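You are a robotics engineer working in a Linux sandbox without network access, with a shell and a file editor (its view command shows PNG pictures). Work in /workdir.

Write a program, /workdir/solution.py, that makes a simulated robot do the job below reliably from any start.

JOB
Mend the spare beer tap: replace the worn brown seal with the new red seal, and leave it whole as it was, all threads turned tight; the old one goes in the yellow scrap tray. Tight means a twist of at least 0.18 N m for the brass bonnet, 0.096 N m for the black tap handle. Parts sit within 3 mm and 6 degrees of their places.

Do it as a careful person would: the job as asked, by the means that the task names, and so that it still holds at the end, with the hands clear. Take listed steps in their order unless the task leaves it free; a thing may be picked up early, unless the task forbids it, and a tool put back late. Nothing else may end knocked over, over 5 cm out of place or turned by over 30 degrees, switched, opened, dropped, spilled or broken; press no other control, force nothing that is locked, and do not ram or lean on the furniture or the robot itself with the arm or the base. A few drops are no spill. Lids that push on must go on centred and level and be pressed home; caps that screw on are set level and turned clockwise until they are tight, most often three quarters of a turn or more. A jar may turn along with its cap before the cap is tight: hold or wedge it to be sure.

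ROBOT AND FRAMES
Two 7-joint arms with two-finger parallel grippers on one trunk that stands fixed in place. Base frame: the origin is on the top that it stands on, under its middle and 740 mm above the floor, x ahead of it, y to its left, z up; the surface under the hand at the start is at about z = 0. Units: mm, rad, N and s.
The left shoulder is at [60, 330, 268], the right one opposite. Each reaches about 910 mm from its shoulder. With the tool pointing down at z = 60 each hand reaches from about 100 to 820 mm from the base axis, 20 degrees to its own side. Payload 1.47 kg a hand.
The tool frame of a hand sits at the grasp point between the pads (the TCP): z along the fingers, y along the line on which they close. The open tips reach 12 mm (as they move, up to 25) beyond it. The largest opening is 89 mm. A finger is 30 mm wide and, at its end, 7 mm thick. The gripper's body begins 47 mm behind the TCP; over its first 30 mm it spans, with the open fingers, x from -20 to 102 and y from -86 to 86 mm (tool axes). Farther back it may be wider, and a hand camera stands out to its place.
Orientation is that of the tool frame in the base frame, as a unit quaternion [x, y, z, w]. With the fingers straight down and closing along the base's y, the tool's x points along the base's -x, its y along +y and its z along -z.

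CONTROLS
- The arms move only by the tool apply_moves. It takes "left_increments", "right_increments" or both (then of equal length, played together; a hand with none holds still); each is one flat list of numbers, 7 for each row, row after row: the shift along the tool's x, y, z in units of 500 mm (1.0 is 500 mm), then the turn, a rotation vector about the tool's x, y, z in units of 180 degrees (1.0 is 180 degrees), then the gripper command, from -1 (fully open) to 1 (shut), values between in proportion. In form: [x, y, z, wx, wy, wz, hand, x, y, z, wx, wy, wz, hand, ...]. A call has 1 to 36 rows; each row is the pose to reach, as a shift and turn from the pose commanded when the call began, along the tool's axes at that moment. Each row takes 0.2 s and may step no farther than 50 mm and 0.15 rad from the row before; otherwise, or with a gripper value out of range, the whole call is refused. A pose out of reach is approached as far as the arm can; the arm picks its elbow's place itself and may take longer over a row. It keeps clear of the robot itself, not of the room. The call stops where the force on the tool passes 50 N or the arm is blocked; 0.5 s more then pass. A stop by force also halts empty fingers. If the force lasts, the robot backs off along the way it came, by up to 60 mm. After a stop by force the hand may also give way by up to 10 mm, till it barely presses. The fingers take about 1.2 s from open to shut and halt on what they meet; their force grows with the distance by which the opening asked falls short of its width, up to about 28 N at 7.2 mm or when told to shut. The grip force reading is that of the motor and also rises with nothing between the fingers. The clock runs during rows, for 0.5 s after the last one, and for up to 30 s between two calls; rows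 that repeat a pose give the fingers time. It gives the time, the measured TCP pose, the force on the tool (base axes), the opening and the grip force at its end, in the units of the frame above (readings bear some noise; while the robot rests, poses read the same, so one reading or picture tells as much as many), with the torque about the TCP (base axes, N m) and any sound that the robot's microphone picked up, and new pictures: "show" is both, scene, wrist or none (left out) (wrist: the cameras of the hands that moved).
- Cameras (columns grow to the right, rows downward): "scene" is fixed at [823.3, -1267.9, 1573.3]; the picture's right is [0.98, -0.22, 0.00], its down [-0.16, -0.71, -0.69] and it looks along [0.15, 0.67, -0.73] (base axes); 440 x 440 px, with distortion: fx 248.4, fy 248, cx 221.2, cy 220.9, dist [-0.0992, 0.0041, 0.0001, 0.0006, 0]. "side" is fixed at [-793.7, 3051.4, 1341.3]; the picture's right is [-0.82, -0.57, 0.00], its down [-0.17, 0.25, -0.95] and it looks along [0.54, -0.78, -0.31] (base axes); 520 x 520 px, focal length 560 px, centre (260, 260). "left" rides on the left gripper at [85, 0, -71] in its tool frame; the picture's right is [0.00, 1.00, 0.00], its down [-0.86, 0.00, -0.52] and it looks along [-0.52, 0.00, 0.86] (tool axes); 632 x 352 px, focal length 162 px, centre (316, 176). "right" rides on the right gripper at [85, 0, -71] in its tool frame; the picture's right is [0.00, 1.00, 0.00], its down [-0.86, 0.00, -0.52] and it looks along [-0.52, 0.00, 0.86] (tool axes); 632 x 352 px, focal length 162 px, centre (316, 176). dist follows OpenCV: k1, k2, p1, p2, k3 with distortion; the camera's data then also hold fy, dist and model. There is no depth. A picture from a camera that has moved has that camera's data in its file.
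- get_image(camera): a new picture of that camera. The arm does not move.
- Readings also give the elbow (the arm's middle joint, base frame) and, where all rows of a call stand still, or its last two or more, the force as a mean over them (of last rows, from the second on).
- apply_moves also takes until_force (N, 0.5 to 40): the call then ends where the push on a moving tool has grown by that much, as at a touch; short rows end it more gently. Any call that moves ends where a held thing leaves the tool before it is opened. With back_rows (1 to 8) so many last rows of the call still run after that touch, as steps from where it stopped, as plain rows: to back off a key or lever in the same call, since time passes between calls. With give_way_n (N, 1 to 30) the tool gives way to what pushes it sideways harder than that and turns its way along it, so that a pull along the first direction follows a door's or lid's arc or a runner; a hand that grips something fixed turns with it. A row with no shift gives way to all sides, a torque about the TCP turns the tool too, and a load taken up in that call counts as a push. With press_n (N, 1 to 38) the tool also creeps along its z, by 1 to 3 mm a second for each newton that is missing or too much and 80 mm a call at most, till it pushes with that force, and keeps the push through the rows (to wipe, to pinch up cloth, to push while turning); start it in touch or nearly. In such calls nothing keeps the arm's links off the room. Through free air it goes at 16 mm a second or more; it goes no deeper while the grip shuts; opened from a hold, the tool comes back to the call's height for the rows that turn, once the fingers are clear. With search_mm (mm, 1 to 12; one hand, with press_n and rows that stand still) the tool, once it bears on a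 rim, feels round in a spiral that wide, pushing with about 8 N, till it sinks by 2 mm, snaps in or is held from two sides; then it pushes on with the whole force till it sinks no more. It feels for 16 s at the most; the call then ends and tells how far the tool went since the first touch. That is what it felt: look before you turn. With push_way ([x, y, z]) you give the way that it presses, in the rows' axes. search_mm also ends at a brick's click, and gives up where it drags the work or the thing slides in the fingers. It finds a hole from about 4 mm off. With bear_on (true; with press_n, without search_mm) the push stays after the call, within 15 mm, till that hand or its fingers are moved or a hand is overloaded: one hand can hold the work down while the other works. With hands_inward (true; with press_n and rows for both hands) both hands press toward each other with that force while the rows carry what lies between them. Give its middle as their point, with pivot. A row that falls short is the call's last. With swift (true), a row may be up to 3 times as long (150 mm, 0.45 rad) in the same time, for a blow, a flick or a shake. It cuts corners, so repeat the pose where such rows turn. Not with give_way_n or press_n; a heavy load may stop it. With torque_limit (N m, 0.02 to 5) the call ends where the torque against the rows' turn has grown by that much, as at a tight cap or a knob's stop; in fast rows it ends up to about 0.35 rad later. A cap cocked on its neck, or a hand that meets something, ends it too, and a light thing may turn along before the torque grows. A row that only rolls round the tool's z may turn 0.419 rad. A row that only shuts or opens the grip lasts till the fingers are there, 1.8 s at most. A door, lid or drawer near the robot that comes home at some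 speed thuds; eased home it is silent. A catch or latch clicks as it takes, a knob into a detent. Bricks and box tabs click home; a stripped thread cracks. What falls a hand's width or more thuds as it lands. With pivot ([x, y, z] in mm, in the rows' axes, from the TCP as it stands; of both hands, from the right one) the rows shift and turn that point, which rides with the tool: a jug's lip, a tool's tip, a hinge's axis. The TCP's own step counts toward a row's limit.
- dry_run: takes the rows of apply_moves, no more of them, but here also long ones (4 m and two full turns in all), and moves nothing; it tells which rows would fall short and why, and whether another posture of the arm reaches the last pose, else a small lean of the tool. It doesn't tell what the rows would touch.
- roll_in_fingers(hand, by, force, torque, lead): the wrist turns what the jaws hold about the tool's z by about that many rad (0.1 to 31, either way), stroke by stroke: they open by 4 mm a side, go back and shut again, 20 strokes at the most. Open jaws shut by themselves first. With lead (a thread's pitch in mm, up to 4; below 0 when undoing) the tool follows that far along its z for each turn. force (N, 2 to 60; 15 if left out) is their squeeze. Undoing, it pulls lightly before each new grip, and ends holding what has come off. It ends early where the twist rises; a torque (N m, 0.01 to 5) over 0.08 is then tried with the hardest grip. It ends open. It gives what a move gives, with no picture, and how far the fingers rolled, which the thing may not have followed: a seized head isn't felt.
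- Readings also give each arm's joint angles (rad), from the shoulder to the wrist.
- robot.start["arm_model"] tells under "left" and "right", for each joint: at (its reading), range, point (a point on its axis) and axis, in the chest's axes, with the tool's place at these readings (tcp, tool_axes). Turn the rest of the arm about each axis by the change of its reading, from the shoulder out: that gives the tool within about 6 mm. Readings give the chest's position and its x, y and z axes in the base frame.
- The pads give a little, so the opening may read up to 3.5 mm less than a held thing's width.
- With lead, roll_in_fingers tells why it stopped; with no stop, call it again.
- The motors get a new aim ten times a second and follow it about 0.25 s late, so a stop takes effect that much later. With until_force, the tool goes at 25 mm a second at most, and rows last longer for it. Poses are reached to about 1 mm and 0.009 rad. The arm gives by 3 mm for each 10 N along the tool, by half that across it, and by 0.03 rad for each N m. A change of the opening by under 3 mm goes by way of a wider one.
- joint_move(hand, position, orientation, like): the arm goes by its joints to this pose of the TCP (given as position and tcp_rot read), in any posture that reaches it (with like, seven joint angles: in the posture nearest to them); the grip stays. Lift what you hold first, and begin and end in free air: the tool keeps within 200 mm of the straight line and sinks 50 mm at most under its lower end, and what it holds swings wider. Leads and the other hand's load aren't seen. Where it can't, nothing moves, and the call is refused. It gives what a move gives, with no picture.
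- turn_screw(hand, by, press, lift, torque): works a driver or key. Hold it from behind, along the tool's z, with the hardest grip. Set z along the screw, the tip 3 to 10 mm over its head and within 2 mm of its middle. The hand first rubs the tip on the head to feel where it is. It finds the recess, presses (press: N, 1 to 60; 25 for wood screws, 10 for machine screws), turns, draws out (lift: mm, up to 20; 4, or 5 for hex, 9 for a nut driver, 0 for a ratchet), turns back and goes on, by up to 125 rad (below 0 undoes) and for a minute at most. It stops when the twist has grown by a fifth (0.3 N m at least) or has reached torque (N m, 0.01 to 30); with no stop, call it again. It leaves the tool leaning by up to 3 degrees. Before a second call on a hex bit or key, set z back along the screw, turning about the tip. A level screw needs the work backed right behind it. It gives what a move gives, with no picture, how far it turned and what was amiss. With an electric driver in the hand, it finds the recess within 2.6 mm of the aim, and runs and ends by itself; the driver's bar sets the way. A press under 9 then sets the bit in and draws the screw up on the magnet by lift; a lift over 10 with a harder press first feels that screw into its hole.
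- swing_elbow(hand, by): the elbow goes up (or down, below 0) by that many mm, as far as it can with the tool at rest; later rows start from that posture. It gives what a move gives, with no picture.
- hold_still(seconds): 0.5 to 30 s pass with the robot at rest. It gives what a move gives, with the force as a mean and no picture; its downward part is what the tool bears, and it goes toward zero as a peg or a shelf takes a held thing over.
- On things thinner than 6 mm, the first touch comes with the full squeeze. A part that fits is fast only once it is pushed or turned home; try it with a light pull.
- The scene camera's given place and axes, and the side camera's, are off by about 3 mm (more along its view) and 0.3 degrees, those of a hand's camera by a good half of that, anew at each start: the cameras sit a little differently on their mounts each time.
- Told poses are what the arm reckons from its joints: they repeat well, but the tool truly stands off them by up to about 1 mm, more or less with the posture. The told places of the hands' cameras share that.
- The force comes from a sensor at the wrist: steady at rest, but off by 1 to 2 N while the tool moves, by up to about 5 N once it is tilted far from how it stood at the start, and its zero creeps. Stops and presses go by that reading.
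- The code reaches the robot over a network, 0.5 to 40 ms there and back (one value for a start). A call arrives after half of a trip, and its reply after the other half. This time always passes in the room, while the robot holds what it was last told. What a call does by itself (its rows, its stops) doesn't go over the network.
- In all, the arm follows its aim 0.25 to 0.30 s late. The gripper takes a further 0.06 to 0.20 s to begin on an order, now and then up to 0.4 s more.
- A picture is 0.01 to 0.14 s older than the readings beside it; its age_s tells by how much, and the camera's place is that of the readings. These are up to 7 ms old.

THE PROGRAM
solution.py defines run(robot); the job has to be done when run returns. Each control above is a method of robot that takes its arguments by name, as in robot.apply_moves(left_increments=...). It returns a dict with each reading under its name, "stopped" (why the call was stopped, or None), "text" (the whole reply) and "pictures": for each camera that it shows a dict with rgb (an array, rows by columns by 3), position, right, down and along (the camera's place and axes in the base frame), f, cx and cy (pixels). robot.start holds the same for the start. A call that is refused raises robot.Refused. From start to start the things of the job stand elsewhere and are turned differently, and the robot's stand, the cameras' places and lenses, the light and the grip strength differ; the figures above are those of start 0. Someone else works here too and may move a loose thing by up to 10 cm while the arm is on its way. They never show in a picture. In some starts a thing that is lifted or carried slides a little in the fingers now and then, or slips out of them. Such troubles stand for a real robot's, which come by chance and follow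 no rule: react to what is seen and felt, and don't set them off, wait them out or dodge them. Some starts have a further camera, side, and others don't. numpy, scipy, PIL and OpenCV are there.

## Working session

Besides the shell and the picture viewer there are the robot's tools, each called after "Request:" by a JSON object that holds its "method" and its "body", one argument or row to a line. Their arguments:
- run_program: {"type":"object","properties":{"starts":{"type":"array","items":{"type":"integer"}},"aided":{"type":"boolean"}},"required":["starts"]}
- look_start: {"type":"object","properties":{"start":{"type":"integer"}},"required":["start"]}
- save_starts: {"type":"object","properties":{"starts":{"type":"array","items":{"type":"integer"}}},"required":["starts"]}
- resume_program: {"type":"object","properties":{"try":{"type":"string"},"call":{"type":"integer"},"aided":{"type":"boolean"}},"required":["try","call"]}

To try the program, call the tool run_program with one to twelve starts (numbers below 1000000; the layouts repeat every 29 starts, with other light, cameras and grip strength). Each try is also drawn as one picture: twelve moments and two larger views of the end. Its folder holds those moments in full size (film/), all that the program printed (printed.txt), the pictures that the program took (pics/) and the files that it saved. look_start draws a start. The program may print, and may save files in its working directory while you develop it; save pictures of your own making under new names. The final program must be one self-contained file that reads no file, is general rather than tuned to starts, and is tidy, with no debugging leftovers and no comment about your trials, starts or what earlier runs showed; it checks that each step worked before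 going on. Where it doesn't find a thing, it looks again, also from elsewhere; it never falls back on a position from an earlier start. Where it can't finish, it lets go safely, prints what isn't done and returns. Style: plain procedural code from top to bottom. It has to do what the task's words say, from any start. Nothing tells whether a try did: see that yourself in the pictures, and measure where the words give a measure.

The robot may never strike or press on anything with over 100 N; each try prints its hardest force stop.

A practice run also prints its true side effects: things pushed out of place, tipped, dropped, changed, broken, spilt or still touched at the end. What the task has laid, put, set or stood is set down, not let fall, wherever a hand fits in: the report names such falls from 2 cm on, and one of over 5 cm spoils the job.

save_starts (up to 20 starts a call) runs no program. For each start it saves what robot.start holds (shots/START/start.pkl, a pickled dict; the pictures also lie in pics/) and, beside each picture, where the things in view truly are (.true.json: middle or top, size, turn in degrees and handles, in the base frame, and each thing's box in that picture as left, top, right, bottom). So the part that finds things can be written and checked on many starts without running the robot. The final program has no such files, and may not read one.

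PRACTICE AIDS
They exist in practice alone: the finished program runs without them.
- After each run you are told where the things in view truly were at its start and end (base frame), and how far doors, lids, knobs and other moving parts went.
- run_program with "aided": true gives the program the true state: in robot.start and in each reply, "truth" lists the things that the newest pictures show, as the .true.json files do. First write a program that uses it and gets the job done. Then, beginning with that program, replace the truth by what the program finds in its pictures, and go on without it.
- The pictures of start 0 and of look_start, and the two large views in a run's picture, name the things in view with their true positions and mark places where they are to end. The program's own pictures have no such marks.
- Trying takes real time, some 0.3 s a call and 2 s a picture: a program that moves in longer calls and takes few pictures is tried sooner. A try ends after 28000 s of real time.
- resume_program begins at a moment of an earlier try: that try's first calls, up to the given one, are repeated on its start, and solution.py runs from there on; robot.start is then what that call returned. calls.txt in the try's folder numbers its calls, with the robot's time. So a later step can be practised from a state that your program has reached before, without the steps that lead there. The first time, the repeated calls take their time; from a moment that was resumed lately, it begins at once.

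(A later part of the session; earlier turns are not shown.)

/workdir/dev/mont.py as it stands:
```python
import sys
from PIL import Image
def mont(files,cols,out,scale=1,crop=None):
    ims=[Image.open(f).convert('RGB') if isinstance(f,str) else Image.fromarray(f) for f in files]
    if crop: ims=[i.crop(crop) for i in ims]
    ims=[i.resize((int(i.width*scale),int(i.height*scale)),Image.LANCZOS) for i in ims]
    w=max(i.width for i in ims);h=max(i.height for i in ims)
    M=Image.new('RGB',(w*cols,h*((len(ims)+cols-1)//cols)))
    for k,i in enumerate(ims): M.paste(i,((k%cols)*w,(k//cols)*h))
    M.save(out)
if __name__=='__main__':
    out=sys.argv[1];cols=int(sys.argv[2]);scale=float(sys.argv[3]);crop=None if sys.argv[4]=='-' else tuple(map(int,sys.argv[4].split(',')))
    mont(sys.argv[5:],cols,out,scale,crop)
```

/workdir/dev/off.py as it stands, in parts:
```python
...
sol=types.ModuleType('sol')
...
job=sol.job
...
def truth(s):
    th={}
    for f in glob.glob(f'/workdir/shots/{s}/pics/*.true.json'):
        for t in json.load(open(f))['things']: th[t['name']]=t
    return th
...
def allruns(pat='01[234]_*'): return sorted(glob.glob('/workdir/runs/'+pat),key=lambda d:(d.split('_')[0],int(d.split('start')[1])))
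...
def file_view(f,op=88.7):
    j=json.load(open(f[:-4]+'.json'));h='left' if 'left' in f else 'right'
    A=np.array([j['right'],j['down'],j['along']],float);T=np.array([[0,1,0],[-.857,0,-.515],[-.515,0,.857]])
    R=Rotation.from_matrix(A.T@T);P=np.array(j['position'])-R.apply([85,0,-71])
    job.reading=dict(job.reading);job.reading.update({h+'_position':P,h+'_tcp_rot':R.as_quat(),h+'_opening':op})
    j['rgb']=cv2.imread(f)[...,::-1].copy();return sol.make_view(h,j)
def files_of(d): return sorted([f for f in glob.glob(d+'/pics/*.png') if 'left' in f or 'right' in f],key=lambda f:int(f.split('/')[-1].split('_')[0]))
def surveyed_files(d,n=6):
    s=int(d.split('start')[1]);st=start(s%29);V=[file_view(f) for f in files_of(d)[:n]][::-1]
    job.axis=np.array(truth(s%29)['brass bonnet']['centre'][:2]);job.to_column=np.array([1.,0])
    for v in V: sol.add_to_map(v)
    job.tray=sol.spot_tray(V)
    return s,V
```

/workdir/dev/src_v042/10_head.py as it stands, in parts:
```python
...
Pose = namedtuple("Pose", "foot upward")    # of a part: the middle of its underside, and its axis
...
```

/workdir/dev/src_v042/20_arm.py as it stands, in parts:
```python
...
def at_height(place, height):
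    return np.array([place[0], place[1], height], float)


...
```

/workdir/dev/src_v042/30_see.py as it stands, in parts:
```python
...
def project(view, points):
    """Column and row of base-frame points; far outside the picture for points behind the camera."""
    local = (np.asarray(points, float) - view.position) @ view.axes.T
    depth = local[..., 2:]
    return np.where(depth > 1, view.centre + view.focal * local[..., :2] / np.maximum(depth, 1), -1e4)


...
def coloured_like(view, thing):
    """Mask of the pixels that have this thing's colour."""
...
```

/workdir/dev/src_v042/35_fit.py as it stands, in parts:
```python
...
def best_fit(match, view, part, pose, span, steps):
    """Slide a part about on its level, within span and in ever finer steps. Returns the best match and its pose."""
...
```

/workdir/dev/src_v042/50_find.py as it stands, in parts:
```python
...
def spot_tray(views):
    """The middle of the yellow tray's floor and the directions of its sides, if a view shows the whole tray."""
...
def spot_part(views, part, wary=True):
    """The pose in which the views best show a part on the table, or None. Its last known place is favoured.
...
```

Request:
{"method": "run_program", "body": {
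  "starts": [163,164,165,166,167,168,169,170,171,172,173,174]
}}

```text
start 163: the program ran to its end; ended at 732 s after 405 calls; force stops 0; side effects: none; picture: runs/042_start163/film.png
truly, at the start (base frame, mm): new red seal middle [269.0, 27.0, 4.0], turned 20.0 degrees; brass bonnet middle [330.0, -110.0, 114.0], turned -90.0 degrees; black tap handle middle [330.0, -110.0, 186.0], turned -90.0 degrees; scrap tray top [199.0, -88.0, 4.0], turned 82.0 degrees; beer tap leaflet middle [568.0, -291.0, 133.0], turned -95.0 degrees; peg board middle [260.0, -285.0, 10.0], turned -90.0 degrees
truly, at the end (base frame, mm): brass bonnet middle [330.0, -110.0, 114.0], turned -50.0 degrees; black tap handle middle [330.0, -110.0, 186.0], turned -30.0 degrees; worn brown seal middle [202.0, -85.0, 8.0], turned 89.0 degrees; scrap tray top [199.0, -89.0, 4.0], turned 82.0 degrees; clear globe middle [230.0, -710.0, 46.0], turned -90.0 degrees; blue salt shaker middle [230.0, 605.0, 32.0], turned -90.0 degrees; silver top ring middle [40.0, -710.0, 6.0], turned -90.0 degrees; red vendor lid middle [230.0, -885.0, 16.0], turned -90.0 degrees; pulp egg flat middle [320.0, 730.0, 9.0], turned -90.0 degrees; peanut vendor leaflet middle [459.0, -800.0, 133.0], turned -90.0 degrees; boiled egg middle [388.0, 696.0, 35.0], turned -90.0 degrees; black gasket middle [40.0, -885.0, 4.0], turned -90.0 degrees
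The bonnet is tight: it bore 0.37 N m.
The handle is tight: it bore 0.52 N m.
The tap is mended.

start 164: the program ran to its end; ended at 840 s after 462 calls; force stops 0; side effects: none; picture: runs/042_start164/film.png
truly, at the start (base frame, mm): new red seal middle [343.0, 162.0, 4.0], turned -13.0 degrees; brass bonnet middle [280.0, -10.0, 114.0], turned -90.0 degrees; black tap handle middle [280.0, -10.0, 186.0], turned -90.0 degrees; scrap tray top [159.0, 86.0, 4.0], turned -43.0 degrees
truly, at the end (base frame, mm): brass bonnet middle [280.0, -10.0, 114.0], turned -42.0 degrees; black tap handle middle [280.0, -10.0, 186.0], turned -28.0 degrees; worn brown seal middle [160.0, 85.0, 8.0], turned -43.0 degrees; scrap tray top [159.0, 87.0, 4.0], turned -43.0 degrees; blue salt shaker middle [180.0, 705.0, 32.0], turned -90.0 degrees; clear globe middle [180.0, -610.0, 46.0], turned -90.0 degrees; red vendor lid middle [180.0, -785.0, 16.0], turned -90.0 degrees; peanut vendor leaflet middle [409.0, -700.0, 133.0], turned -90.0 degrees; pulp egg flat middle [270.0, 830.0, 9.0], turned -90.0 degrees; black gasket middle [-10.0, -785.0, 4.0], turned -90.0 degrees; silver top ring middle [-10.0, -610.0, 6.0], turned -90.0 degrees
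Trying again: the washer slipped out of the fingers.
The bonnet is tight: it bore 0.39 N m.
The handle is tight: it bore 0.25 N m.
Trying again: the worn seal is not to be seen where it was.
The tap is mended.

start 165: the program ran to its end; ended at 711 s after 402 calls; force stops 0; side effects: none; picture: runs/042_start165/film.png
truly, at the start (base frame, mm): new red seal middle [370.0, 113.0, 4.0], turned 114.0 degrees; brass bonnet middle [330.0, -10.0, 114.0], turned -90.0 degrees; black tap handle middle [330.0, -10.0, 186.0], turned -90.0 degrees; scrap tray top [480.0, 129.0, 4.0], turned -86.0 degrees
truly, at the end (base frame, mm): brass bonnet middle [330.0, -10.0, 114.0], turned -44.0 degrees; black tap handle middle [330.0, -10.0, 186.0], turned -31.0 degrees; worn brown seal middle [481.0, 125.0, 8.0], turned -90.0 degrees; scrap tray top [480.0, 129.0, 4.0], turned -86.0 degrees; blue salt shaker middle [230.0, 705.0, 32.0], turned -90.0 degrees; clear globe middle [230.0, -610.0, 46.0], turned -90.0 degrees; red vendor lid middle [230.0, -785.0, 16.0], turned -90.0 degrees; black gasket middle [40.0, -785.0, 4.0], turned -90.0 degrees; boiled egg middle [388.0, 796.0, 35.0], turned -90.0 degrees; peanut vendor leaflet middle [459.0, -700.0, 133.0], turned -90.0 degrees; silver top ring middle [40.0, -610.0, 6.0], turned -90.0 degrees; pulp egg flat middle [320.0, 830.0, 9.0], turned -90.0 degrees
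The bonnet is tight: it bore 0.41 N m.
The handle is tight: it bore 0.33 N m.
The tap is mended.

start 166: the program ran to its end; ended at 715 s after 398 calls; force stops 0; side effects: none; picture: runs/042_start166/film.png
truly, at the start (base frame, mm): new red seal middle [324.0, 143.0, 4.0], turned -115.0 degrees; brass bonnet middle [330.0, -110.0, 114.0], turned -90.0 degrees; black tap handle middle [330.0, -110.0, 186.0], turned -90.0 degrees; scrap tray top [364.0, 36.0, 4.0], turned -23.0 degrees
truly, at the end (base frame, mm): brass bonnet middle [330.0, -110.0, 114.0], turned -49.0 degrees; black tap handle middle [330.0, -110.0, 186.0], turned -31.0 degrees; worn brown seal middle [368.0, 33.0, 8.0], turned -29.0 degrees; scrap tray top [365.0, 36.0, 4.0], turned -23.0 degrees; clear globe middle [230.0, -710.0, 46.0], turned -90.0 degrees; blue salt shaker middle [230.0, 605.0, 32.0], turned -90.0 degrees; silver top ring middle [40.0, -710.0, 6.0], turned -90.0 degrees; red vendor lid middle [230.0, -885.0, 16.0], turned -90.0 degrees; pulp egg flat middle [320.0, 730.0, 9.0], turned -90.0 degrees; boiled egg middle [388.0, 696.0, 35.0], turned -90.0 degrees; peanut vendor leaflet middle [459.0, -800.0, 133.0], turned -90.0 degrees; black gasket middle [40.0, -885.0, 4.0], turned -90.0 degrees
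The bonnet is tight: it bore 0.38 N m.
The handle is tight: it bore 0.23 N m.
The tap is mended.

start 167: the program ran to its end; ended at 771 s after 444 calls; force stops 0; side effects: none; picture: runs/042_start167/film.png
truly, at the start (base frame, mm): new red seal middle [135.0, -4.0, 4.0], turned -6.0 degrees; brass bonnet middle [280.0, -60.0, 114.0], turned -90.0 degrees; black tap handle middle [280.0, -60.0, 186.0], turned -90.0 degrees; scrap tray top [314.0, 107.0, 4.0], turned 175.0 degrees; beer tap leaflet middle [521.0, -248.0, 133.0], turned -97.0 degrees; peg board middle [210.0, -235.0, 10.0], turned -90.0 degrees
truly, at the end (base frame, mm): brass bonnet middle [280.0, -60.0, 114.0], turned -49.0 degrees; black tap handle middle [280.0, -60.0, 186.0], turned -32.0 degrees; worn brown seal middle [321.0, 105.0, 8.0], turned -180.0 degrees; scrap tray top [314.0, 107.0, 4.0], turned 175.0 degrees; clear globe middle [180.0, -660.0, 46.0], turned -90.0 degrees; blue salt shaker middle [180.0, 655.0, 32.0], turned -90.0 degrees; red vendor lid middle [180.0, -835.0, 16.0], turned -90.0 degrees; peanut vendor leaflet middle [409.0, -750.0, 133.0], turned -90.0 degrees; boiled egg middle [338.0, 746.0, 35.0], turned -90.0 degrees; pulp egg flat middle [270.0, 780.0, 9.0], turned -90.0 degrees; silver top ring middle [-10.0, -660.0, 6.0], turned -90.0 degrees; black gasket middle [-10.0, -835.0, 4.0], turned -90.0 degrees
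The bonnet is tight: it bore 0.36 N m.
The handle is tight: it bore 0.38 N m.
The tap is mended.

start 168: the program ran to its end; ended at 728 s after 417 calls; force stops 0; side effects: none; picture: runs/042_start168/film.png
truly, at the start (base frame, mm): new red seal middle [318.0, 114.0, 4.0], turned 108.0 degrees; brass bonnet middle [330.0, 40.0, 114.0], turned -90.0 degrees; black tap handle middle [330.0, 40.0, 186.0], turned -90.0 degrees; scrap tray top [472.0, 205.0, 4.0], turned -89.0 degrees
truly, at the end (base frame, mm): brass bonnet middle [330.0, 40.0, 114.0], turned -44.0 degrees; black tap handle middle [330.0, 40.0, 186.0], turned -29.0 degrees; worn brown seal middle [472.0, 202.0, 8.0], turned -92.0 degrees; scrap tray top [472.0, 205.0, 4.0], turned -89.0 degrees; blue salt shaker middle [230.0, 755.0, 32.0], turned -90.0 degrees; red vendor lid middle [230.0, -735.0, 16.0], turned -90.0 degrees; clear globe middle [230.0, -560.0, 46.0], turned -90.0 degrees; black gasket middle [40.0, -735.0, 4.0], turned -90.0 degrees; boiled egg middle [388.0, 846.0, 35.0], turned -90.0 degrees; peanut vendor leaflet middle [459.0, -650.0, 133.0], turned -90.0 degrees; pulp egg flat middle [320.0, 880.0, 9.0], turned -90.0 degrees
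The bonnet is tight: it bore 0.43 N m.
The handle is tight: it bore 0.27 N m.
The tap is mended.

start 169: the program ran to its end; ended at 733 s after 415 calls; force stops 0; side effects: none; picture: runs/042_start169/film.png
truly, at the start (base frame, mm): new red seal middle [446.0, 2.0, 4.0], turned -149.0 degrees; brass bonnet middle [330.0, -110.0, 114.0], turned -90.0 degrees; black tap handle middle [330.0, -110.0, 186.0], turned -90.0 degrees; scrap tray top [167.0, -42.0, 4.0], turned -71.0 degrees; brass salt holder middle [230.0, 195.0, 18.0], turned -90.0 degrees; yellow scrap tray middle [167.0, -42.0, 13.0], turned -71.0 degrees; long black stem middle [230.0, 270.0, 23.0], turned -90.0 degrees
truly, at the end (base frame, mm): brass bonnet middle [330.0, -110.0, 114.0], turned -50.0 degrees; black tap handle middle [330.0, -110.0, 186.0], turned -31.0 degrees; worn brown seal middle [174.0, -45.0, 8.0], turned 120.0 degrees; scrap tray top [167.0, -42.0, 4.0], turned -71.0 degrees; clear globe middle [230.0, -710.0, 46.0], turned -90.0 degrees; blue salt shaker middle [230.0, 605.0, 32.0], turned -90.0 degrees; silver top ring middle [40.0, -710.0, 6.0], turned -90.0 degrees; red vendor lid middle [230.0, -885.0, 16.0], turned -90.0 degrees; pulp egg flat middle [320.0, 730.0, 9.0], turned -90.0 degrees; peanut vendor leaflet middle [459.0, -800.0, 133.0], turned -90.0 degrees; black gasket middle [40.0, -885.0, 4.0], turned -90.0 degrees
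The bonnet is tight: it bore 0.37 N m.
The handle is tight: it bore 0.34 N m.
The tap is mended.

start 170: the program ran to its end; ended at 965 s after 552 calls; force stops 0; side effects: none; picture: runs/042_start170/film.png
truly, at the start (base frame, mm): new red seal middle [326.0, 2.0, 4.0], turned -50.0 degrees; brass bonnet middle [280.0, 90.0, 114.0], turned -90.0 degrees; black tap handle middle [280.0, 90.0, 186.0], turned -90.0 degrees; scrap tray top [250.0, 269.0, 4.0], turned -96.0 degrees; beer tap leaflet middle [485.0, -71.0, 133.0], turned -90.0 degrees
truly, at the end (base frame, mm): new red seal middle [280.0, 90.0, 112.0], turned 102.0 degrees; white lever washer middle [280.0, 90.0, 120.0], turned -83.0 degrees; brass bonnet middle [280.0, 90.0, 114.0], turned -50.0 degrees; black tap handle middle [280.0, 90.0, 186.0], turned 15.0 degrees; worn brown seal middle [250.0, 269.0, 8.0], turned -62.0 degrees; scrap tray top [250.0, 269.0, 4.0], turned -96.0 degrees; blue salt shaker middle [180.0, 805.0, 32.0], turned -90.0 degrees; red vendor lid middle [180.0, -685.0, 16.0], turned -90.0 degrees; egg stand foot middle [300.0, 670.0, 65.0], turned -90.0 degrees; peanut vendor leaflet middle [409.0, -600.0, 133.0], turned -90.0 degrees; clear globe middle [180.0, -510.0, 46.0], turned -90.0 degrees; boiled egg middle [338.0, 896.0, 35.0], turned -90.0 degrees; black gasket middle [-10.0, -685.0, 4.0], turned -90.0 degrees; short brass stem middle [180.0, 535.0, 17.0], turned -90.0 degrees; pulp egg flat middle [270.0, 930.0, 9.0], turned -90.0 degrees
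Trying again: the new seal needs a better grip for the tap.
Trying again: the washer does not lie as it was last seen.
Trying again: no hand could get at the washer.
Trying again: the washer needs a better grip for the tap.
The bonnet is tight: it bore 0.43 N m.
The handle is tight: it bore 0.36 N m.
The tap is mended.

start 171: the program ran to its end; ended at 735 s after 415 calls; force stops 0; side effects: none; picture: runs/042_start171/film.png
truly, at the start (base frame, mm): new red seal middle [121.0, 86.0, 4.0], turned -145.0 degrees; brass bonnet middle [280.0, -110.0, 114.0], turned -90.0 degrees; black tap handle middle [280.0, -110.0, 186.0], turned -90.0 degrees; scrap tray top [269.0, 61.0, 4.0], turned 130.0 degrees; beer tap leaflet middle [471.0, -311.0, 133.0], turned -103.0 degrees
truly, at the end (base frame, mm): new red seal middle [280.0, -110.0, 112.0], turned 141.0 degrees; brass bonnet middle [280.0, -110.0, 114.0], turned -48.0 degrees; black tap handle middle [280.0, -110.0, 186.0], turned -30.0 degrees; scrap tray top [269.0, 61.0, 4.0], turned 130.0 degrees; clear globe middle [180.0, -710.0, 46.0], turned -90.0 degrees; blue salt shaker middle [180.0, 605.0, 32.0], turned -90.0 degrees; peanut vendor leaflet middle [409.0, -800.0, 133.0], turned -90.0 degrees; boiled egg middle [338.0, 696.0, 35.0], turned -90.0 degrees; pulp egg flat middle [270.0, 730.0, 9.0], turned -90.0 degrees; red vendor lid middle [180.0, -885.0, 16.0], turned -90.0 degrees; silver top ring middle [-10.0, -710.0, 6.0], turned -90.0 degrees
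Trying again: the washer slipped out of the fingers.
The bonnet is tight: it bore 0.41 N m.
The handle is tight: it bore 0.22 N m.
The tap is mended.

start 172: the program ran to its end; ended at 688 s after 387 calls; force stops 0; side effects: none; picture: runs/042_start172/film.png
truly, at the start (base frame, mm): new red seal middle [268.0, 199.0, 4.0], turned -101.0 degrees; brass bonnet middle [330.0, -10.0, 114.0], turned -90.0 degrees; black tap handle middle [330.0, -10.0, 186.0], turned -90.0 degrees; scrap tray top [266.0, 70.0, 4.0], turned -77.0 degrees; yellow scrap tray middle [266.0, 70.0, 13.0], turned -77.0 degrees; brass salt holder middle [230.0, 295.0, 18.0], turned -90.0 degrees
truly, at the end (base frame, mm): brass bonnet middle [330.0, -10.0, 114.0], turned -45.0 degrees; black tap handle middle [330.0, -10.0, 186.0], turned -31.0 degrees; scrap tray top [266.0, 70.0, 4.0], turned -77.0 degrees; clear globe middle [230.0, -610.0, 46.0], turned -90.0 degrees; red vendor lid middle [230.0, -785.0, 16.0], turned -90.0 degrees; black gasket middle [40.0, -785.0, 4.0], turned -90.0 degrees; boiled egg middle [388.0, 796.0, 35.0], turned -90.0 degrees; peanut vendor leaflet middle [459.0, -700.0, 133.0], turned -90.0 degrees; silver top ring middle [40.0, -610.0, 6.0], turned -90.0 degrees; pulp egg flat middle [320.0, 830.0, 9.0], turned -90.0 degrees
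The bonnet is tight: it bore 0.40 N m.
The handle is tight: it bore 0.44 N m.
The tap is mended.

start 173: the program ran to its end; ended at 719 s after 408 calls; force stops 0; side effects: none; picture: runs/042_start173/film.png
truly, at the start (base frame, mm): new red seal middle [233.0, 117.0, 4.0], turned 135.0 degrees; brass bonnet middle [330.0, -110.0, 114.0], turned -90.0 degrees; black tap handle middle [330.0, -110.0, 186.0], turned -90.0 degrees; scrap tray top [339.0, 37.0, 4.0], turned 156.0 degrees; yellow scrap tray middle [339.0, 37.0, 13.0], turned 156.0 degrees; peg board middle [260.0, -285.0, 10.0], turned -90.0 degrees; beer tap leaflet middle [570.0, -334.0, 133.0], turned -100.0 degrees
truly, at the end (base frame, mm): new red seal middle [330.0, -110.0, 112.0], turned 72.0 degrees; brass bonnet middle [330.0, -110.0, 114.0], turned -49.0 degrees; black tap handle middle [330.0, -110.0, 186.0], turned -30.0 degrees; scrap tray top [339.0, 38.0, 4.0], turned 156.0 degrees; clear globe middle [230.0, -710.0, 46.0], turned -90.0 degrees; blue salt shaker middle [230.0, 605.0, 32.0], turned -90.0 degrees; silver top ring middle [40.0, -710.0, 6.0], turned -90.0 degrees; red vendor lid middle [230.0, -885.0, 16.0], turned -90.0 degrees; pulp egg flat middle [320.0, 730.0, 9.0], turned -90.0 degrees; peanut vendor leaflet middle [459.0, -800.0, 133.0], turned -90.0 degrees; boiled egg middle [388.0, 696.0, 35.0], turned -90.0 degrees; black gasket middle [40.0, -885.0, 4.0], turned -90.0 degrees
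The bonnet is tight: it bore 0.37 N m.
The handle is tight: it bore 0.22 N m.
The tap is mended.

start 174: the program ran to its end; ended at 721 s after 400 calls; force stops 0; side effects: none; picture: runs/042_start174/film.png
truly, at the start (base frame, mm): new red seal middle [410.0, 71.0, 4.0], turned 17.0 degrees; brass bonnet middle [330.0, -110.0, 114.0], turned -90.0 degrees; black tap handle middle [330.0, -110.0, 186.0], turned -90.0 degrees; scrap tray top [186.0, -85.0, 4.0], turned -86.0 degrees
truly, at the end (base frame, mm): brass bonnet middle [330.0, -110.0, 114.0], turned -42.0 degrees; black tap handle middle [330.0, -110.0, 186.0], turned -31.0 degrees; worn brown seal middle [190.0, -89.0, 8.0], turned 113.0 degrees; scrap tray top [186.0, -86.0, 4.0], turned -86.0 degrees; clear globe middle [230.0, -710.0, 46.0], turned -90.0 degrees; silver top ring middle [40.0, -710.0, 6.0], turned -90.0 degrees; red vendor lid middle [230.0, -885.0, 16.0], turned -90.0 degrees; pulp egg flat middle [320.0, 730.0, 9.0], turned -90.0 degrees; boiled egg middle [388.0, 696.0, 35.0], turned -90.0 degrees; peanut vendor leaflet middle [459.0, -800.0, 133.0], turned -90.0 degrees; black gasket middle [40.0, -885.0, 4.0], turned -90.0 degrees
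The bonnet is tight: it bore 0.39 N m.
The handle is tight: it bore 0.22 N m.
The tap is mended.
```

```bash
cd /workdir/dev; cat ends.py; python3 ends.py '042_*' e042.png; ls ../runs/042_start164/pics | tail -30; tail -50 ../runs/042_start164/calls.txt | cut -c1-160
```

```text
# tray and tap as the program's last pictures show them
from off import *
ims=[]
for d in allruns(sys.argv[1]):
    s=int(d.split('start')[1]);T=truth(s%29);tray=np.array((T['scrap tray'].get('centre') or T['scrap tray']['top']),float);tap=np.array(T['brass bonnet']['centre'],float)
    best=[]
    for f in sorted(glob.glob(d+'/pics/*.png'),key=lambda f:int(f.split('/')[-1].split('_')[0]))[-4:]:
        c=json.load(open(f[:-3]+'json'));A=np.array([c['right'],c['down'],c['along']]);l=A@(tray-c['position']);px=np.array([c['cx'],c['cy']])+c['f']*l[:2]/l[2]
        best.append((-np.linalg.norm((tap-c['position'])[:2]),f,px))
    _,f,px=min(best,key=lambda b:b[0]);im=cv2.resize(cv2.getRectSubPix(cv2.imread(f),(100,100),tuple(map(float,px))),(200,200),interpolation=cv2.INTER_CUBIC)
    cv2.putText(im,str(s),(2,16),0,.6,(255,255,255),2);ims.append(im)
while len(ims)%6: ims.append(ims[0]*0)
cv2.imwrite('/workdir/view/'+sys.argv[2],np.vstack([np.hstack(ims[i:i+6]) for i in range(0,len(ims),6)]))
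464_right.json
464_right.png
466_right.json
466_right.png
478_left.json
478_left.png
488_right.json
488_right.png
490_right.json
490_right.png
492_right.json
492_right.png
494_right.json
494_right.png
496_right.json
496_right.png
498_right.json
498_right.png
500_right.json
500_right.png
502_right.json
502_right.png
504_right.json
504_right.png
506_right.json
506_right.png
508_right.json
508_right.png
510_right.json
510_right.png
413 751.8 s get_image
414 754.4 s joint_move
415 754.4 s get_image
416 756.9 s joint_move
417 756.9 s get_image
418 760.9 s apply_moves
419 763.3 s joint_move
420 765.1 s joint_move
421 767.1 s joint_move
422 769.6 s joint_move
423 771.4 s joint_move
424 774.5 s joint_move
425 774.6 s dry_run
426 776.1 s apply_moves
427 778.3 s apply_moves
428 780.5 s apply_moves
429 780.5 s get_image
430 781.6 s apply_moves
431 783.4 s apply_moves
432 785.9 s joint_move
433 788.8 s joint_move
434 790.8 s joint_move
435 793.3 s joint_move
436 795.9 s joint_move
437 798.4 s joint_move
438 798.4 s get_image
439 801.7 s joint_move
440 801.7 s get_image
441 804.3 s joint_move
442 804.3 s get_image
443 806.8 s joint_move
444 806.8 s get_image
445 812.8 s joint_move
446 812.9 s get_image
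447 815.3 s joint_move
448 815.4 s get_image
449 817.9 s joint_move
450 818.0 s get_image
451 820.5 s joint_move
452 820.5 s get_image
453 826.7 s joint_move
454 826.7 s get_image
455 829.2 s joint_move
456 829.2 s get_image
457 831.8 s joint_move
458 831.8 s get_image
459 834.3 s joint_move
460 834.3 s get_image
461 837.4 s joint_move
462 840.4 s joint_move
```

```bash
cd /workdir/dev; cat off.py; cat trace.py
```

```text
import sys,glob,pickle,json,time,types
import numpy as np,cv2
sys.path.insert(0,'/workdir/dev')
from mont import mont
sol=types.ModuleType('sol')
exec(compile(''.join(open(f).read() for f in sorted(glob.glob('/workdir/src/*.py'))),'sol','exec'),sol.__dict__)
job=sol.job
np.set_printoptions(suppress=True,precision=2,linewidth=200)
def truth(s):
    th={}
    for f in glob.glob(f'/workdir/shots/{s}/pics/*.true.json'):
        for t in json.load(open(f))['things']: th[t['name']]=t
    return th
def start(s):
    st=pickle.load(open(f'/workdir/shots/{s}/start.pkl','rb'));sol.begin(types.SimpleNamespace(start=st));return st
def records(d):
    out=[]
    with open(d+'/views.pkl','rb') as f:
        while True:
            try: r=pickle.load(f)
            except Exception: break
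            out.append(r)
    return out
def view_of(r):
    job.reading=r['reading'];p=dict(r['pic']);p['rgb']=cv2.imdecode(p['rgb'],1);return sol.make_view(r['hand'],p)
def rundir(s,pat='01[23]'): return sorted(glob.glob(f'/workdir/runs/{pat}_start{s}'))[-1]
def mapped(s,pat='01[23]'):
    st=start(s%29);R=records(rundir(s,pat));V=[sol.make_view(h,st['pictures'][h]) for h in sol.HANDS]
    V+=[view_of(r) for r in R if 'find_tap' in r['names']]
    job.axis=np.array(truth(s%29)['brass bonnet']['centre'][:2]);job.to_column=np.array([1.,0]);job.hand=R[-1]['hand']
    for v in V: sol.add_to_map(v)
    return R,V
def mapim(z=3):
    im=cv2.applyColorMap((np.sqrt(job.heights/270)*255).astype(np.uint8),cv2.COLORMAP_TURBO)
    i,j=sol.cell_of(job.axis);im[i,j]=255
    for p in job.places.values(): im[sol.cell_of(p.foot)]=(255,0,255)
    j=max(j,100)
    return cv2.resize(im[:150,j-100:j+100,::-1][::-1,::-1].copy(),None,fx=z,fy=z,interpolation=0)
def draw(v,part,foot,up=None,size=(90,120),z=6):
    up=sol.UP if up is None else up
    c=np.rint(sol.project(v,foot+up*sol.PARTS[part]['height']/2)).astype(int);o=c-np.array(size)//2
    im=cv2.getRectSubPix(v.rgb,size,(float(o[0]+(size[0]-1)/2),float(o[1]+(size[1]-1)/2)));im=cv2.resize(im,None,fx=z,fy=z,interpolation=cv2.INTER_CUBIC)
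    for cu in sol.visible_edges(part,sol.Pose(foot,up),v.position):
        P=sol.project(v,cu)[::2];fr=sol.marked(v.free,P)
        for p,f in zip((P-o+.5)*z-.5,fr): cv2.circle(im,tuple(np.rint(p).astype(int).tolist()),1 if z>4 else 0,(0,255,0) if f else (0,120,255),-1)
    return im
def allruns(pat='01[234]_*'): return sorted(glob.glob('/workdir/runs/'+pat),key=lambda d:(d.split('_')[0],int(d.split('start')[1])))
def load(d):
    s=int(d.split('start')[1]);st=start(s%29);R=records(d)
    for r in R:
        if 'find_tap' in r['names']: view_of(r)
    return s,R

def surveyed(d):
    s=int(d.split('start')[1]);st=start(s%29);R=records(d)
    V=[sol.make_view(h,st['pictures'][h]) for h in sol.HANDS] if s<29 else []
    V+=[view_of(r) for r in R if 'find_tap' in r['names']];V=V[::-1]
    job.axis=np.array(truth(s%29)['brass bonnet']['centre'][:2]);job.to_column=np.array([1.,0]);job.hand=R[-1]['hand']
    for v in V: sol.add_to_map(v)
    job.tray=sol.spot_tray(V)
    return s,R,V

from scipy.spatial.transform import Rotation
def file_view(f,op=88.7):
    j=json.load(open(f[:-4]+'.json'));h='left' if 'left' in f else 'right'
    A=np.array([j['right'],j['down'],j['along']],float);T=np.array([[0,1,0],[-.857,0,-.515],[-.515,0,.857]])
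    R=Rotation.from_matrix(A.T@T);P=np.array(j['position'])-R.apply([85,0,-71])
    job.reading=dict(job.reading);job.reading.update({h+'_position':P,h+'_tcp_rot':R.as_quat(),h+'_opening':op})
    j['rgb']=cv2.imread(f)[...,::-1].copy();return sol.make_view(h,j)
def files_of(d): return sorted([f for f in glob.glob(d+'/pics/*.png') if 'left' in f or 'right' in f],key=lambda f:int(f.split('/')[-1].split('_')[0]))
def surveyed_files(d,n=6):
    s=int(d.split('start')[1]);st=start(s%29);V=[file_view(f) for f in files_of(d)[:n]][::-1]
    job.axis=np.array(truth(s%29)['brass bonnet']['centre'][:2]);job.to_column=np.array([1.,0])
    for v in V: sol.add_to_map(v)
    job.tray=sol.spot_tray(V)
    return s,V


# ======== development wrapper ========
import sys as _sys, pickle as _pk, time as _time
_NAMES={'new red seal':'new seal','worn brown seal':'worn seal','white lever washer':'washer','brass bonnet':'bonnet','black tap handle':'handle','scrap tray':'tray'}
_D={'n':0,'truth':{},'pics':[]}
def _where():
    f=_sys._getframe(2);names=[];part=None
    while f and f.f_code.co_name!='run':
        names.append(f.f_code.co_name)
        if part is None and isinstance(f.f_locals.get('part'),str):part=f.f_locals['part']
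        f=f.f_back
    if part is None and job.load: part=job.load.part
    return [n for n in names[::-1] if n not in('move','carry','persist','check_outcome','rise','move_to_height','<listcomp>','<lambda>','<genexpr>')],part
class _Spy:
    def __init__(s,r): s._r=r;s.start=r.start;s.Refused=r.Refused;s.log=open('trace.txt','w')
    def __getattr__(s,name):
        fn=getattr(s._r,name)
        def w(**k):
            names,part=_where();tag=f"{part}:{'/'.join(names[-3:])}"
            try: r=fn(**k)
            except s.Refused as e:
                print('  REFUSED',name,tag,str(e)[:200],file=s.log,flush=True);raise
            _D['n']+=1
            if _D['n']>1150: raise SystemError('call cap')
            h=k.get('hand') or k.get('camera') or ('left' if 'left_increments' in k else 'right' if 'right_increments' in k else _D.get('h','right'));_D['h']=h
            if name=='get_image':
                T={_NAMES[t['name']]:t for t in r.get('truth') or [] if t['name'] in _NAMES};_D['truth'].update(T)
                p=dict(r['pictures'][h]);p['rgb']=cv2.imencode('.png',p['rgb'])[1]
                _pk.dump(dict(n=_D['n'],names=names,part=part,hand=h,pic=p,truth=T,reading={a:b for a,b in job.reading.items() if a not in('pictures','truth','arm_model')},held=job.load and job.load.part,axis=getattr(job,'axis',None),places={k:v.foot for k,v in job.places.items()},ups={k:v.upward for k,v in job.places.items()},tray=getattr(job,'tray',None) and vars(job.tray),shift=job.camera_shifts.get(h)),s.__dict__.setdefault('pf',None) or s.__dict__.__setitem__('pf',open('views.pkl','wb')) or s.pf);s.pf.flush()
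                t=T.get(part or 'new seal');extra=''
                if t:
                    P,R=measured(h);extra=f"true {t['centre']} yaw {t['yaw']} tilt {t['tilt']} in tool {np.round(R.inv().apply(np.array(t['centre'])-P),1)}"
                print(_D['n'],'PIC',h[0],tag,extra,file=s.log,flush=True)
            elif name=='dry_run': print(_D['n'],'DRY',tag,r['text'][:150].replace('\n',' | '),file=s.log,flush=True)
            else:
                e=(Rotation.from_quat(r[h+'_tcp_rot'])*Rotation.from_quat([0,1,0,0]).inv()).as_euler('xyz',degrees=True)
                ex=[x for x in r['text'].split('\n') if not x.startswith(('time','left_','right_','chest','head pan','left joints','right joints','stop'))]
                st=(r['stopped'] or '');st='TOUCH' if 'as much as was asked' in st else 'TORQUE' if 'torque grew' in st else st
                print(_D['n'],r['time'],h[0],tag,r[h+'_position'],f"e {e[1]:.1f} {e[2]:.1f}",'F',r[h+'_wrist_force'],'Mz',r[h+'_moment'][2],'op',r[h+'_opening'],r[h+'_finger_force'],st,ex or '',file=s.log,flush=True)
            return r
        return w
_run=run
def run(robot):
    np.set_printoptions(suppress=True,precision=2)
    spy=_Spy(robot);_D['spy']=spy
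    import builtins
    def _p(*a,**k):
        builtins.print(*a,**k)
        if 'file' not in k: builtins.print('#####',*a,file=spy.log,flush=True)
    globals()['print']=_p
    t=_time.process_time()
    _sp=spot_part
    def _spot(views,part,wary=True):
        P=_sp(views,part,wary);t=_D['truth'].get(part)
        print('   SPOT',part,None if P is None else (P.foot+P.upward*PARTS[part]['height']/2,P.upward),'true',t and (t['centre'],t['tilt']),file=spy.log,flush=True);return P
    globals()['spot_part']=_spot
    _run(spy)
    print('shifts',job.camera_shifts,'axis',getattr(job,'axis',0),file=spy.log)
    print('cpu',round(_time.process_time()-t),file=spy.log,flush=True)
```

View /workdir/view/e042.png

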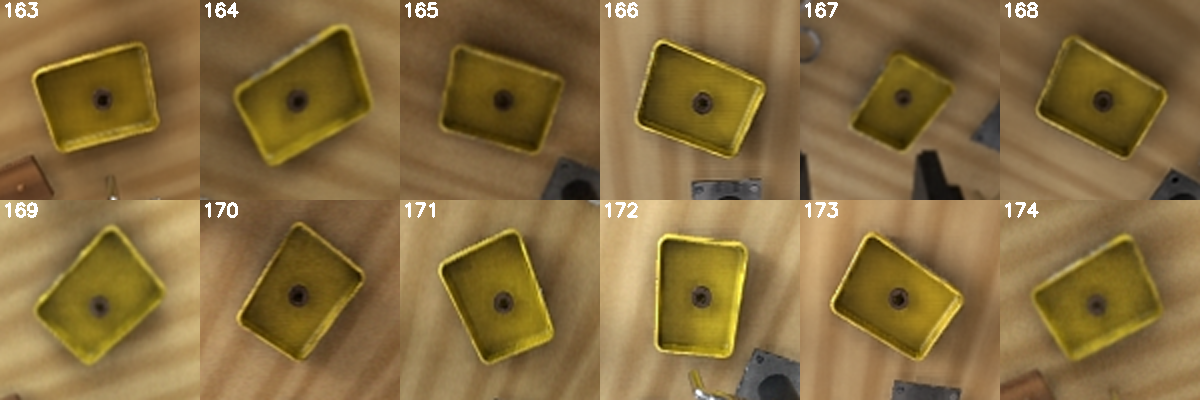

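```bash
cd /workdir/dev; cat > t50.py <<'E'
from off import *
d='/workdir/runs/042_start164'
F=files_of(d);print([f.split('/')[-1] for f in F[-40:]])
ims=[cv2.imread(f) for f in F[-21:-9]]
for im,f in zip(ims,F[-21:-9]): cv2.putText(im,f.split('/')[-1],(4,20),0,.6,(0,0,255),2)
cv2.imwrite('/workdir/view/t50.png',np.vstack([np.hstack(ims[i:i+3]) for i in range(0,12,3)]))
E
python3 t50.py
```

```text
['178_right.png', '198_right.png', '200_right.png', '202_right.png', '205_right.png', '212_right.png', '214_right.png', '227_right.png', '233_right.png', '250_right.png', '255_right.png', '265_right.png', '267_right.png', '290_right.png', '292_right.png', '314_right.png', '316_right.png', '380_right.png', '382_right.png', '451_right.png', '453_right.png', '455_right.png', '457_right.png', '459_right.png', '462_right.png', '464_right.png', '466_right.png', '478_left.png', '488_right.png', '490_right.png', '492_right.png', '494_right.png', '496_right.png', '498_right.png', '500_right.png', '502_right.png', '504_right.png', '506_right.png', '508_right.png', '510_right.png']
```

View /workdir/view/t50.png

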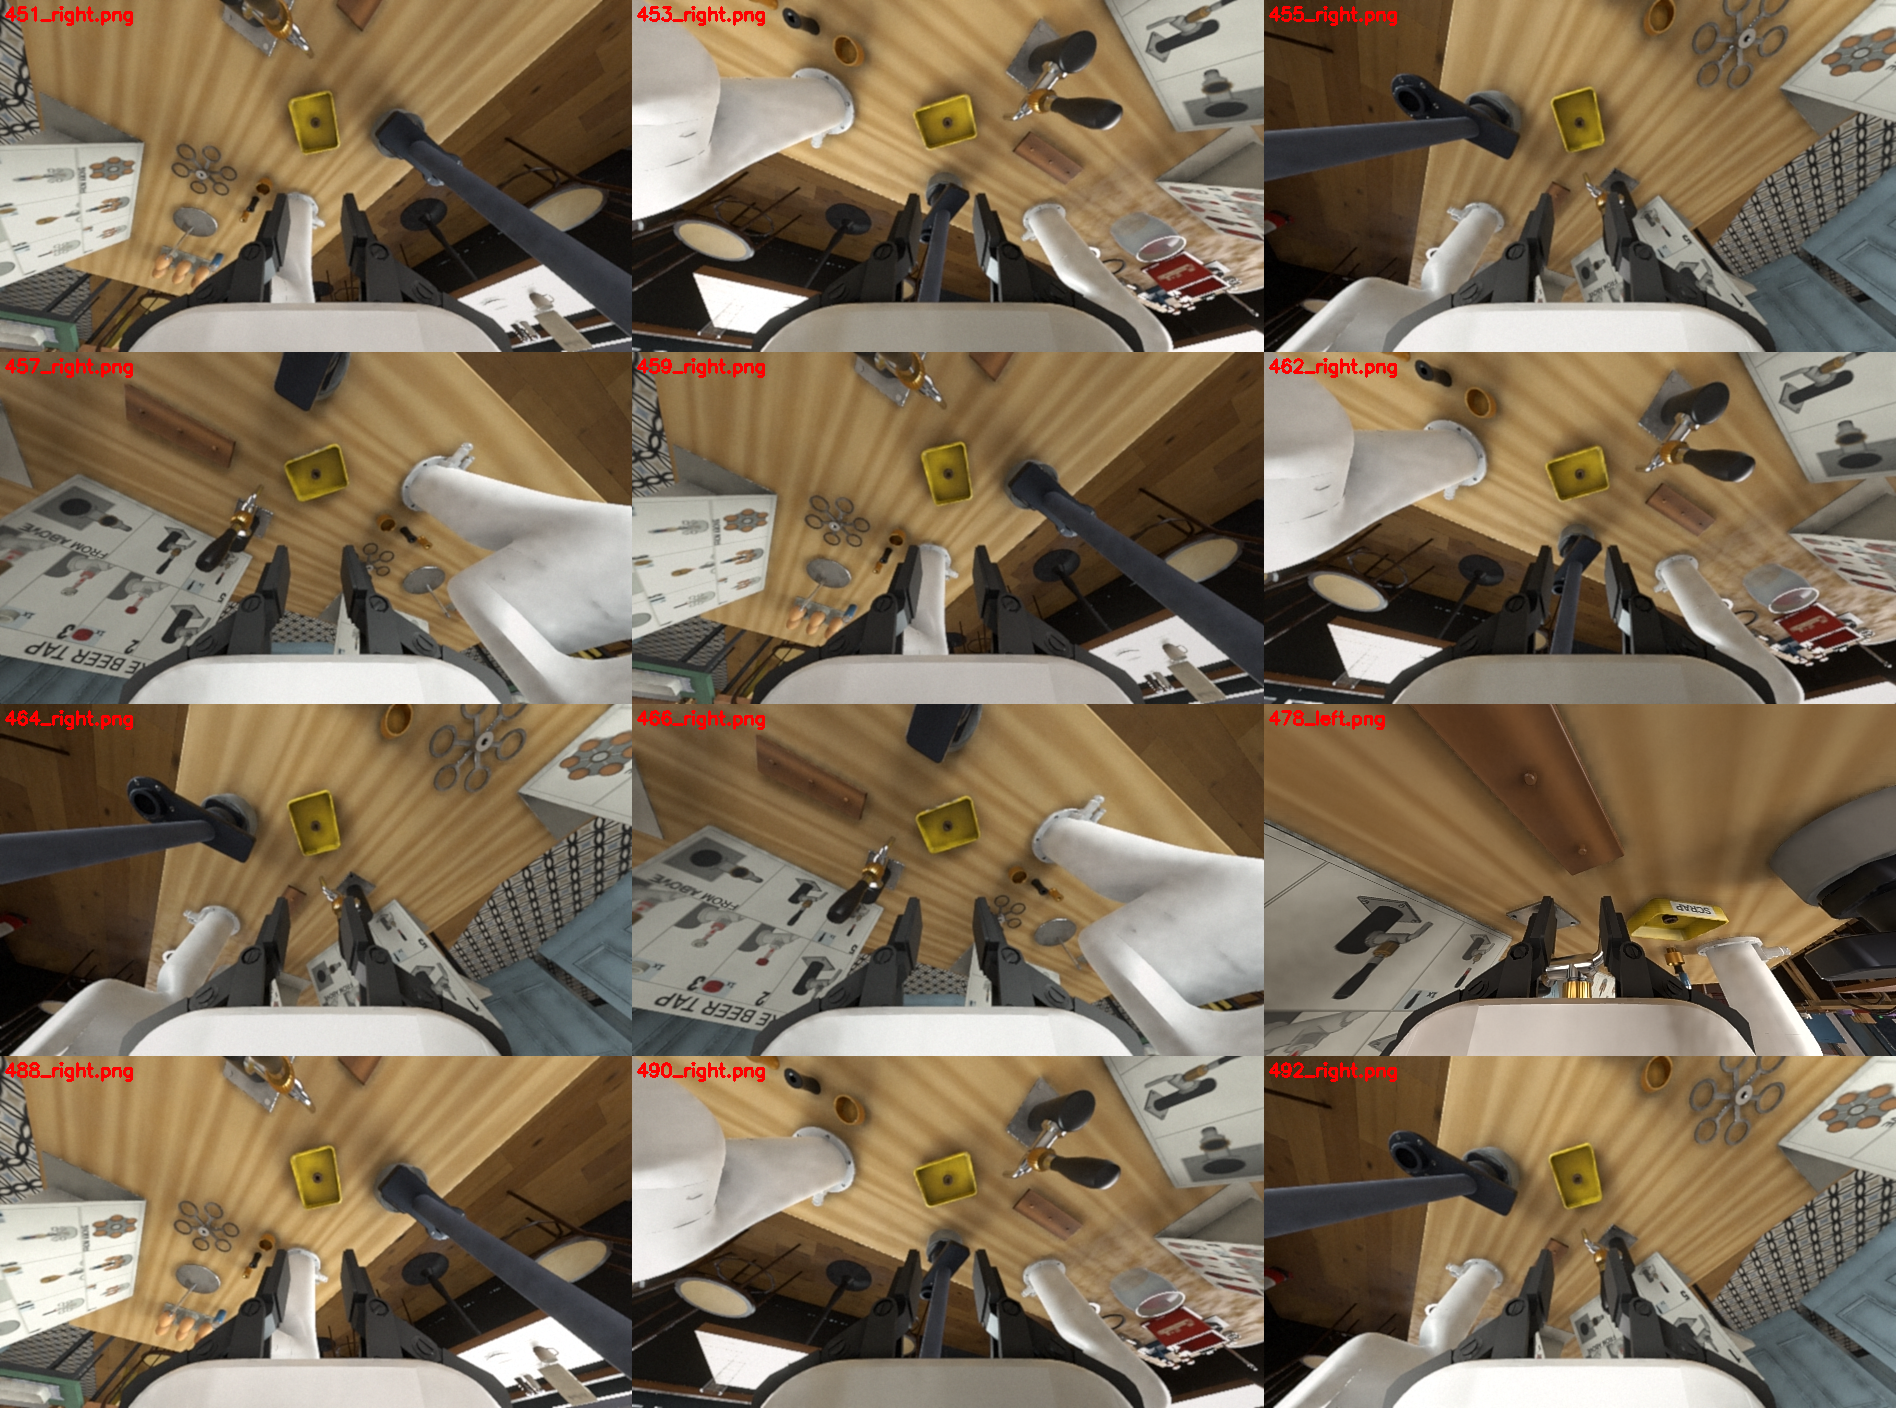

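```bash
cd /workdir/dev; cat > t51.py <<'E'
from off import *
import sys
rows=[]
for d in allruns(sys.argv[1]):
    s,V=surveyed_files(d)
    T=truth(s%29);tray=np.array((T['scrap tray'].get('centre') or T['scrap tray']['top']),float)
    F=files_of(d)
    F=F[-4:] if s!=164 else F[-17:-13]
    W=[file_view(f,40) for f in F]
    job.tray=sol.spot_tray(W) or job.tray
    pose=sol.Pose(sol.at_height(job.tray.middle,4),sol.UP)
    sc=[sol.best_fit(sol.colour_match,v,'worn seal',pose,12,(2,.7)) for v in W]
    job.places['worn seal']=pose
    p=sol.spot_part(W,'worn seal')
    print(s,[round(a,2) for a,b in sc],None if p is None else p.foot-job.tray.middle,len(files_of(d)))
    row=[]
    for v in W[:2]:
        c=tuple(map(float,sol.project(v,pose.foot)))
        a=cv2.getRectSubPix(v.rgb[...,::-1].copy(),(32,32),tuple(np.rint(c)+.5));m=cv2.getRectSubPix(sol.coloured_like(v,'worn seal').astype(np.uint8)*255,(32,32),tuple(np.rint(c)+.5))
        t=cv2.getRectSubPix(sol.coloured_like(v,'tray').astype(np.uint8)*255,(32,32),tuple(np.rint(c)+.5))
        row+=[a,np.dstack([m,t,m])]
    rows.append(cv2.resize(np.vstack(row),None,fx=4,fy=4,interpolation=0))
cv2.imwrite('/workdir/view/t51.png',np.hstack(rows))
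E
python3 t51.py '028_*'; python3 t51.py '042_*'
```

```text
120 [np.float64(0.0), np.float64(1.0), np.float64(0.97), np.float64(1.0)] [0.08 0.68 0.  ] 496
121 [np.float64(0.93), np.float64(0.95), np.float64(1.0), np.float64(1.0)] [ 0.26 -2.1   0.  ] 46
122 [np.float64(0.43), np.float64(0.66), np.float64(0.77), np.float64(0.0)] [1.09 3.22 0.  ] 42
123 [np.float64(1.0), np.float64(0.9), np.float64(1.0), np.float64(1.0)] [-1.77 -2.53  0.  ] 46
124 [np.float64(1.0), np.float64(0.38), np.float64(0.66), np.float64(0.76)] [0.69 7.17 0.  ] 46
125 [np.float64(0.41), np.float64(0.96), np.float64(0.97), np.float64(0.93)] [6.34 2.06 0.  ] 45
126 [np.float64(0.93), np.float64(0.45), np.float64(0.85), np.float64(0.75)] [-0.3   0.48  0.  ] 46
127 [np.float64(0.77), np.float64(1.0), np.float64(0.76), np.float64(0.68)] [-5.45 -0.38  0.  ] 52
128 [np.float64(0.76), np.float64(0.0), np.float64(1.0), np.float64(0.0)] [5.78 1.4  0.  ] 542
129 [np.float64(0.93), np.float64(0.9), np.float64(0.41), np.float64(0.73)] [-3.74 -0.61  0.  ] 42
130 [np.float64(0.85), np.float64(0.41), np.float64(0.39), np.float64(0.72)] [-2.56  0.6   0.  ] 42
131 [np.float64(1.0), np.float64(0.45), np.float64(1.0), np.float64(1.0)] [ 0.04 -0.05  0.  ] 42
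163 [np.float64(1.0), np.float64(1.0), np.float64(0.99), np.float64(0.97)] [ 5.07 -0.15  0.  ] 42
164 [np.float64(0.0), np.float64(0.53), np.float64(0.4), np.float64(0.4)] [  65.46 -184.16   -4.  ] 61
165 [np.float64(0.97), np.float64(0.98), np.float64(0.4), np.float64(0.0)] [-1.4  -2.41  0.  ] 42
166 [np.float64(0.97), np.float64(0.97), np.float64(0.75), np.float64(0.93)] [ 1.48 -3.48  0.  ] 42
167 [np.float64(0.95), np.float64(0.88), np.float64(0.0), np.float64(0.0)] [ 5.92 -2.83  0.  ] 46
168 [np.float64(0.95), np.float64(1.0), np.float64(0.73), np.float64(0.95)] [-4.66 -6.63  0.  ] 42
169 [np.float64(1.0), np.float64(1.0), np.float64(1.0), np.float64(0.45)] [ 4.42 -3.89  0.  ] 42
170 [np.float64(0.89), np.float64(0.91), np.float64(1.0), np.float64(0.91)] [-6.16  3.07  0.  ] 60
171 [np.float64(1.0), np.float64(0.89), np.float64(1.0), np.float64(1.0)] [ 2.83 -0.3   0.  ] 48
172 [np.float64(0.59), np.float64(0.98), np.float64(0.8), np.float64(0.94)] [0.91 2.91 0.  ] 42
173 [np.float64(0.9), np.float64(0.7), np.float64(0.95), np.float64(0.99)] [ 0.11 -2.99  0.  ] 42
174 [np.float64(0.94), np.float64(0.44), np.float64(0.0), np.float64(0.4)] [ 2.17 -2.7   0.  ] 42
```

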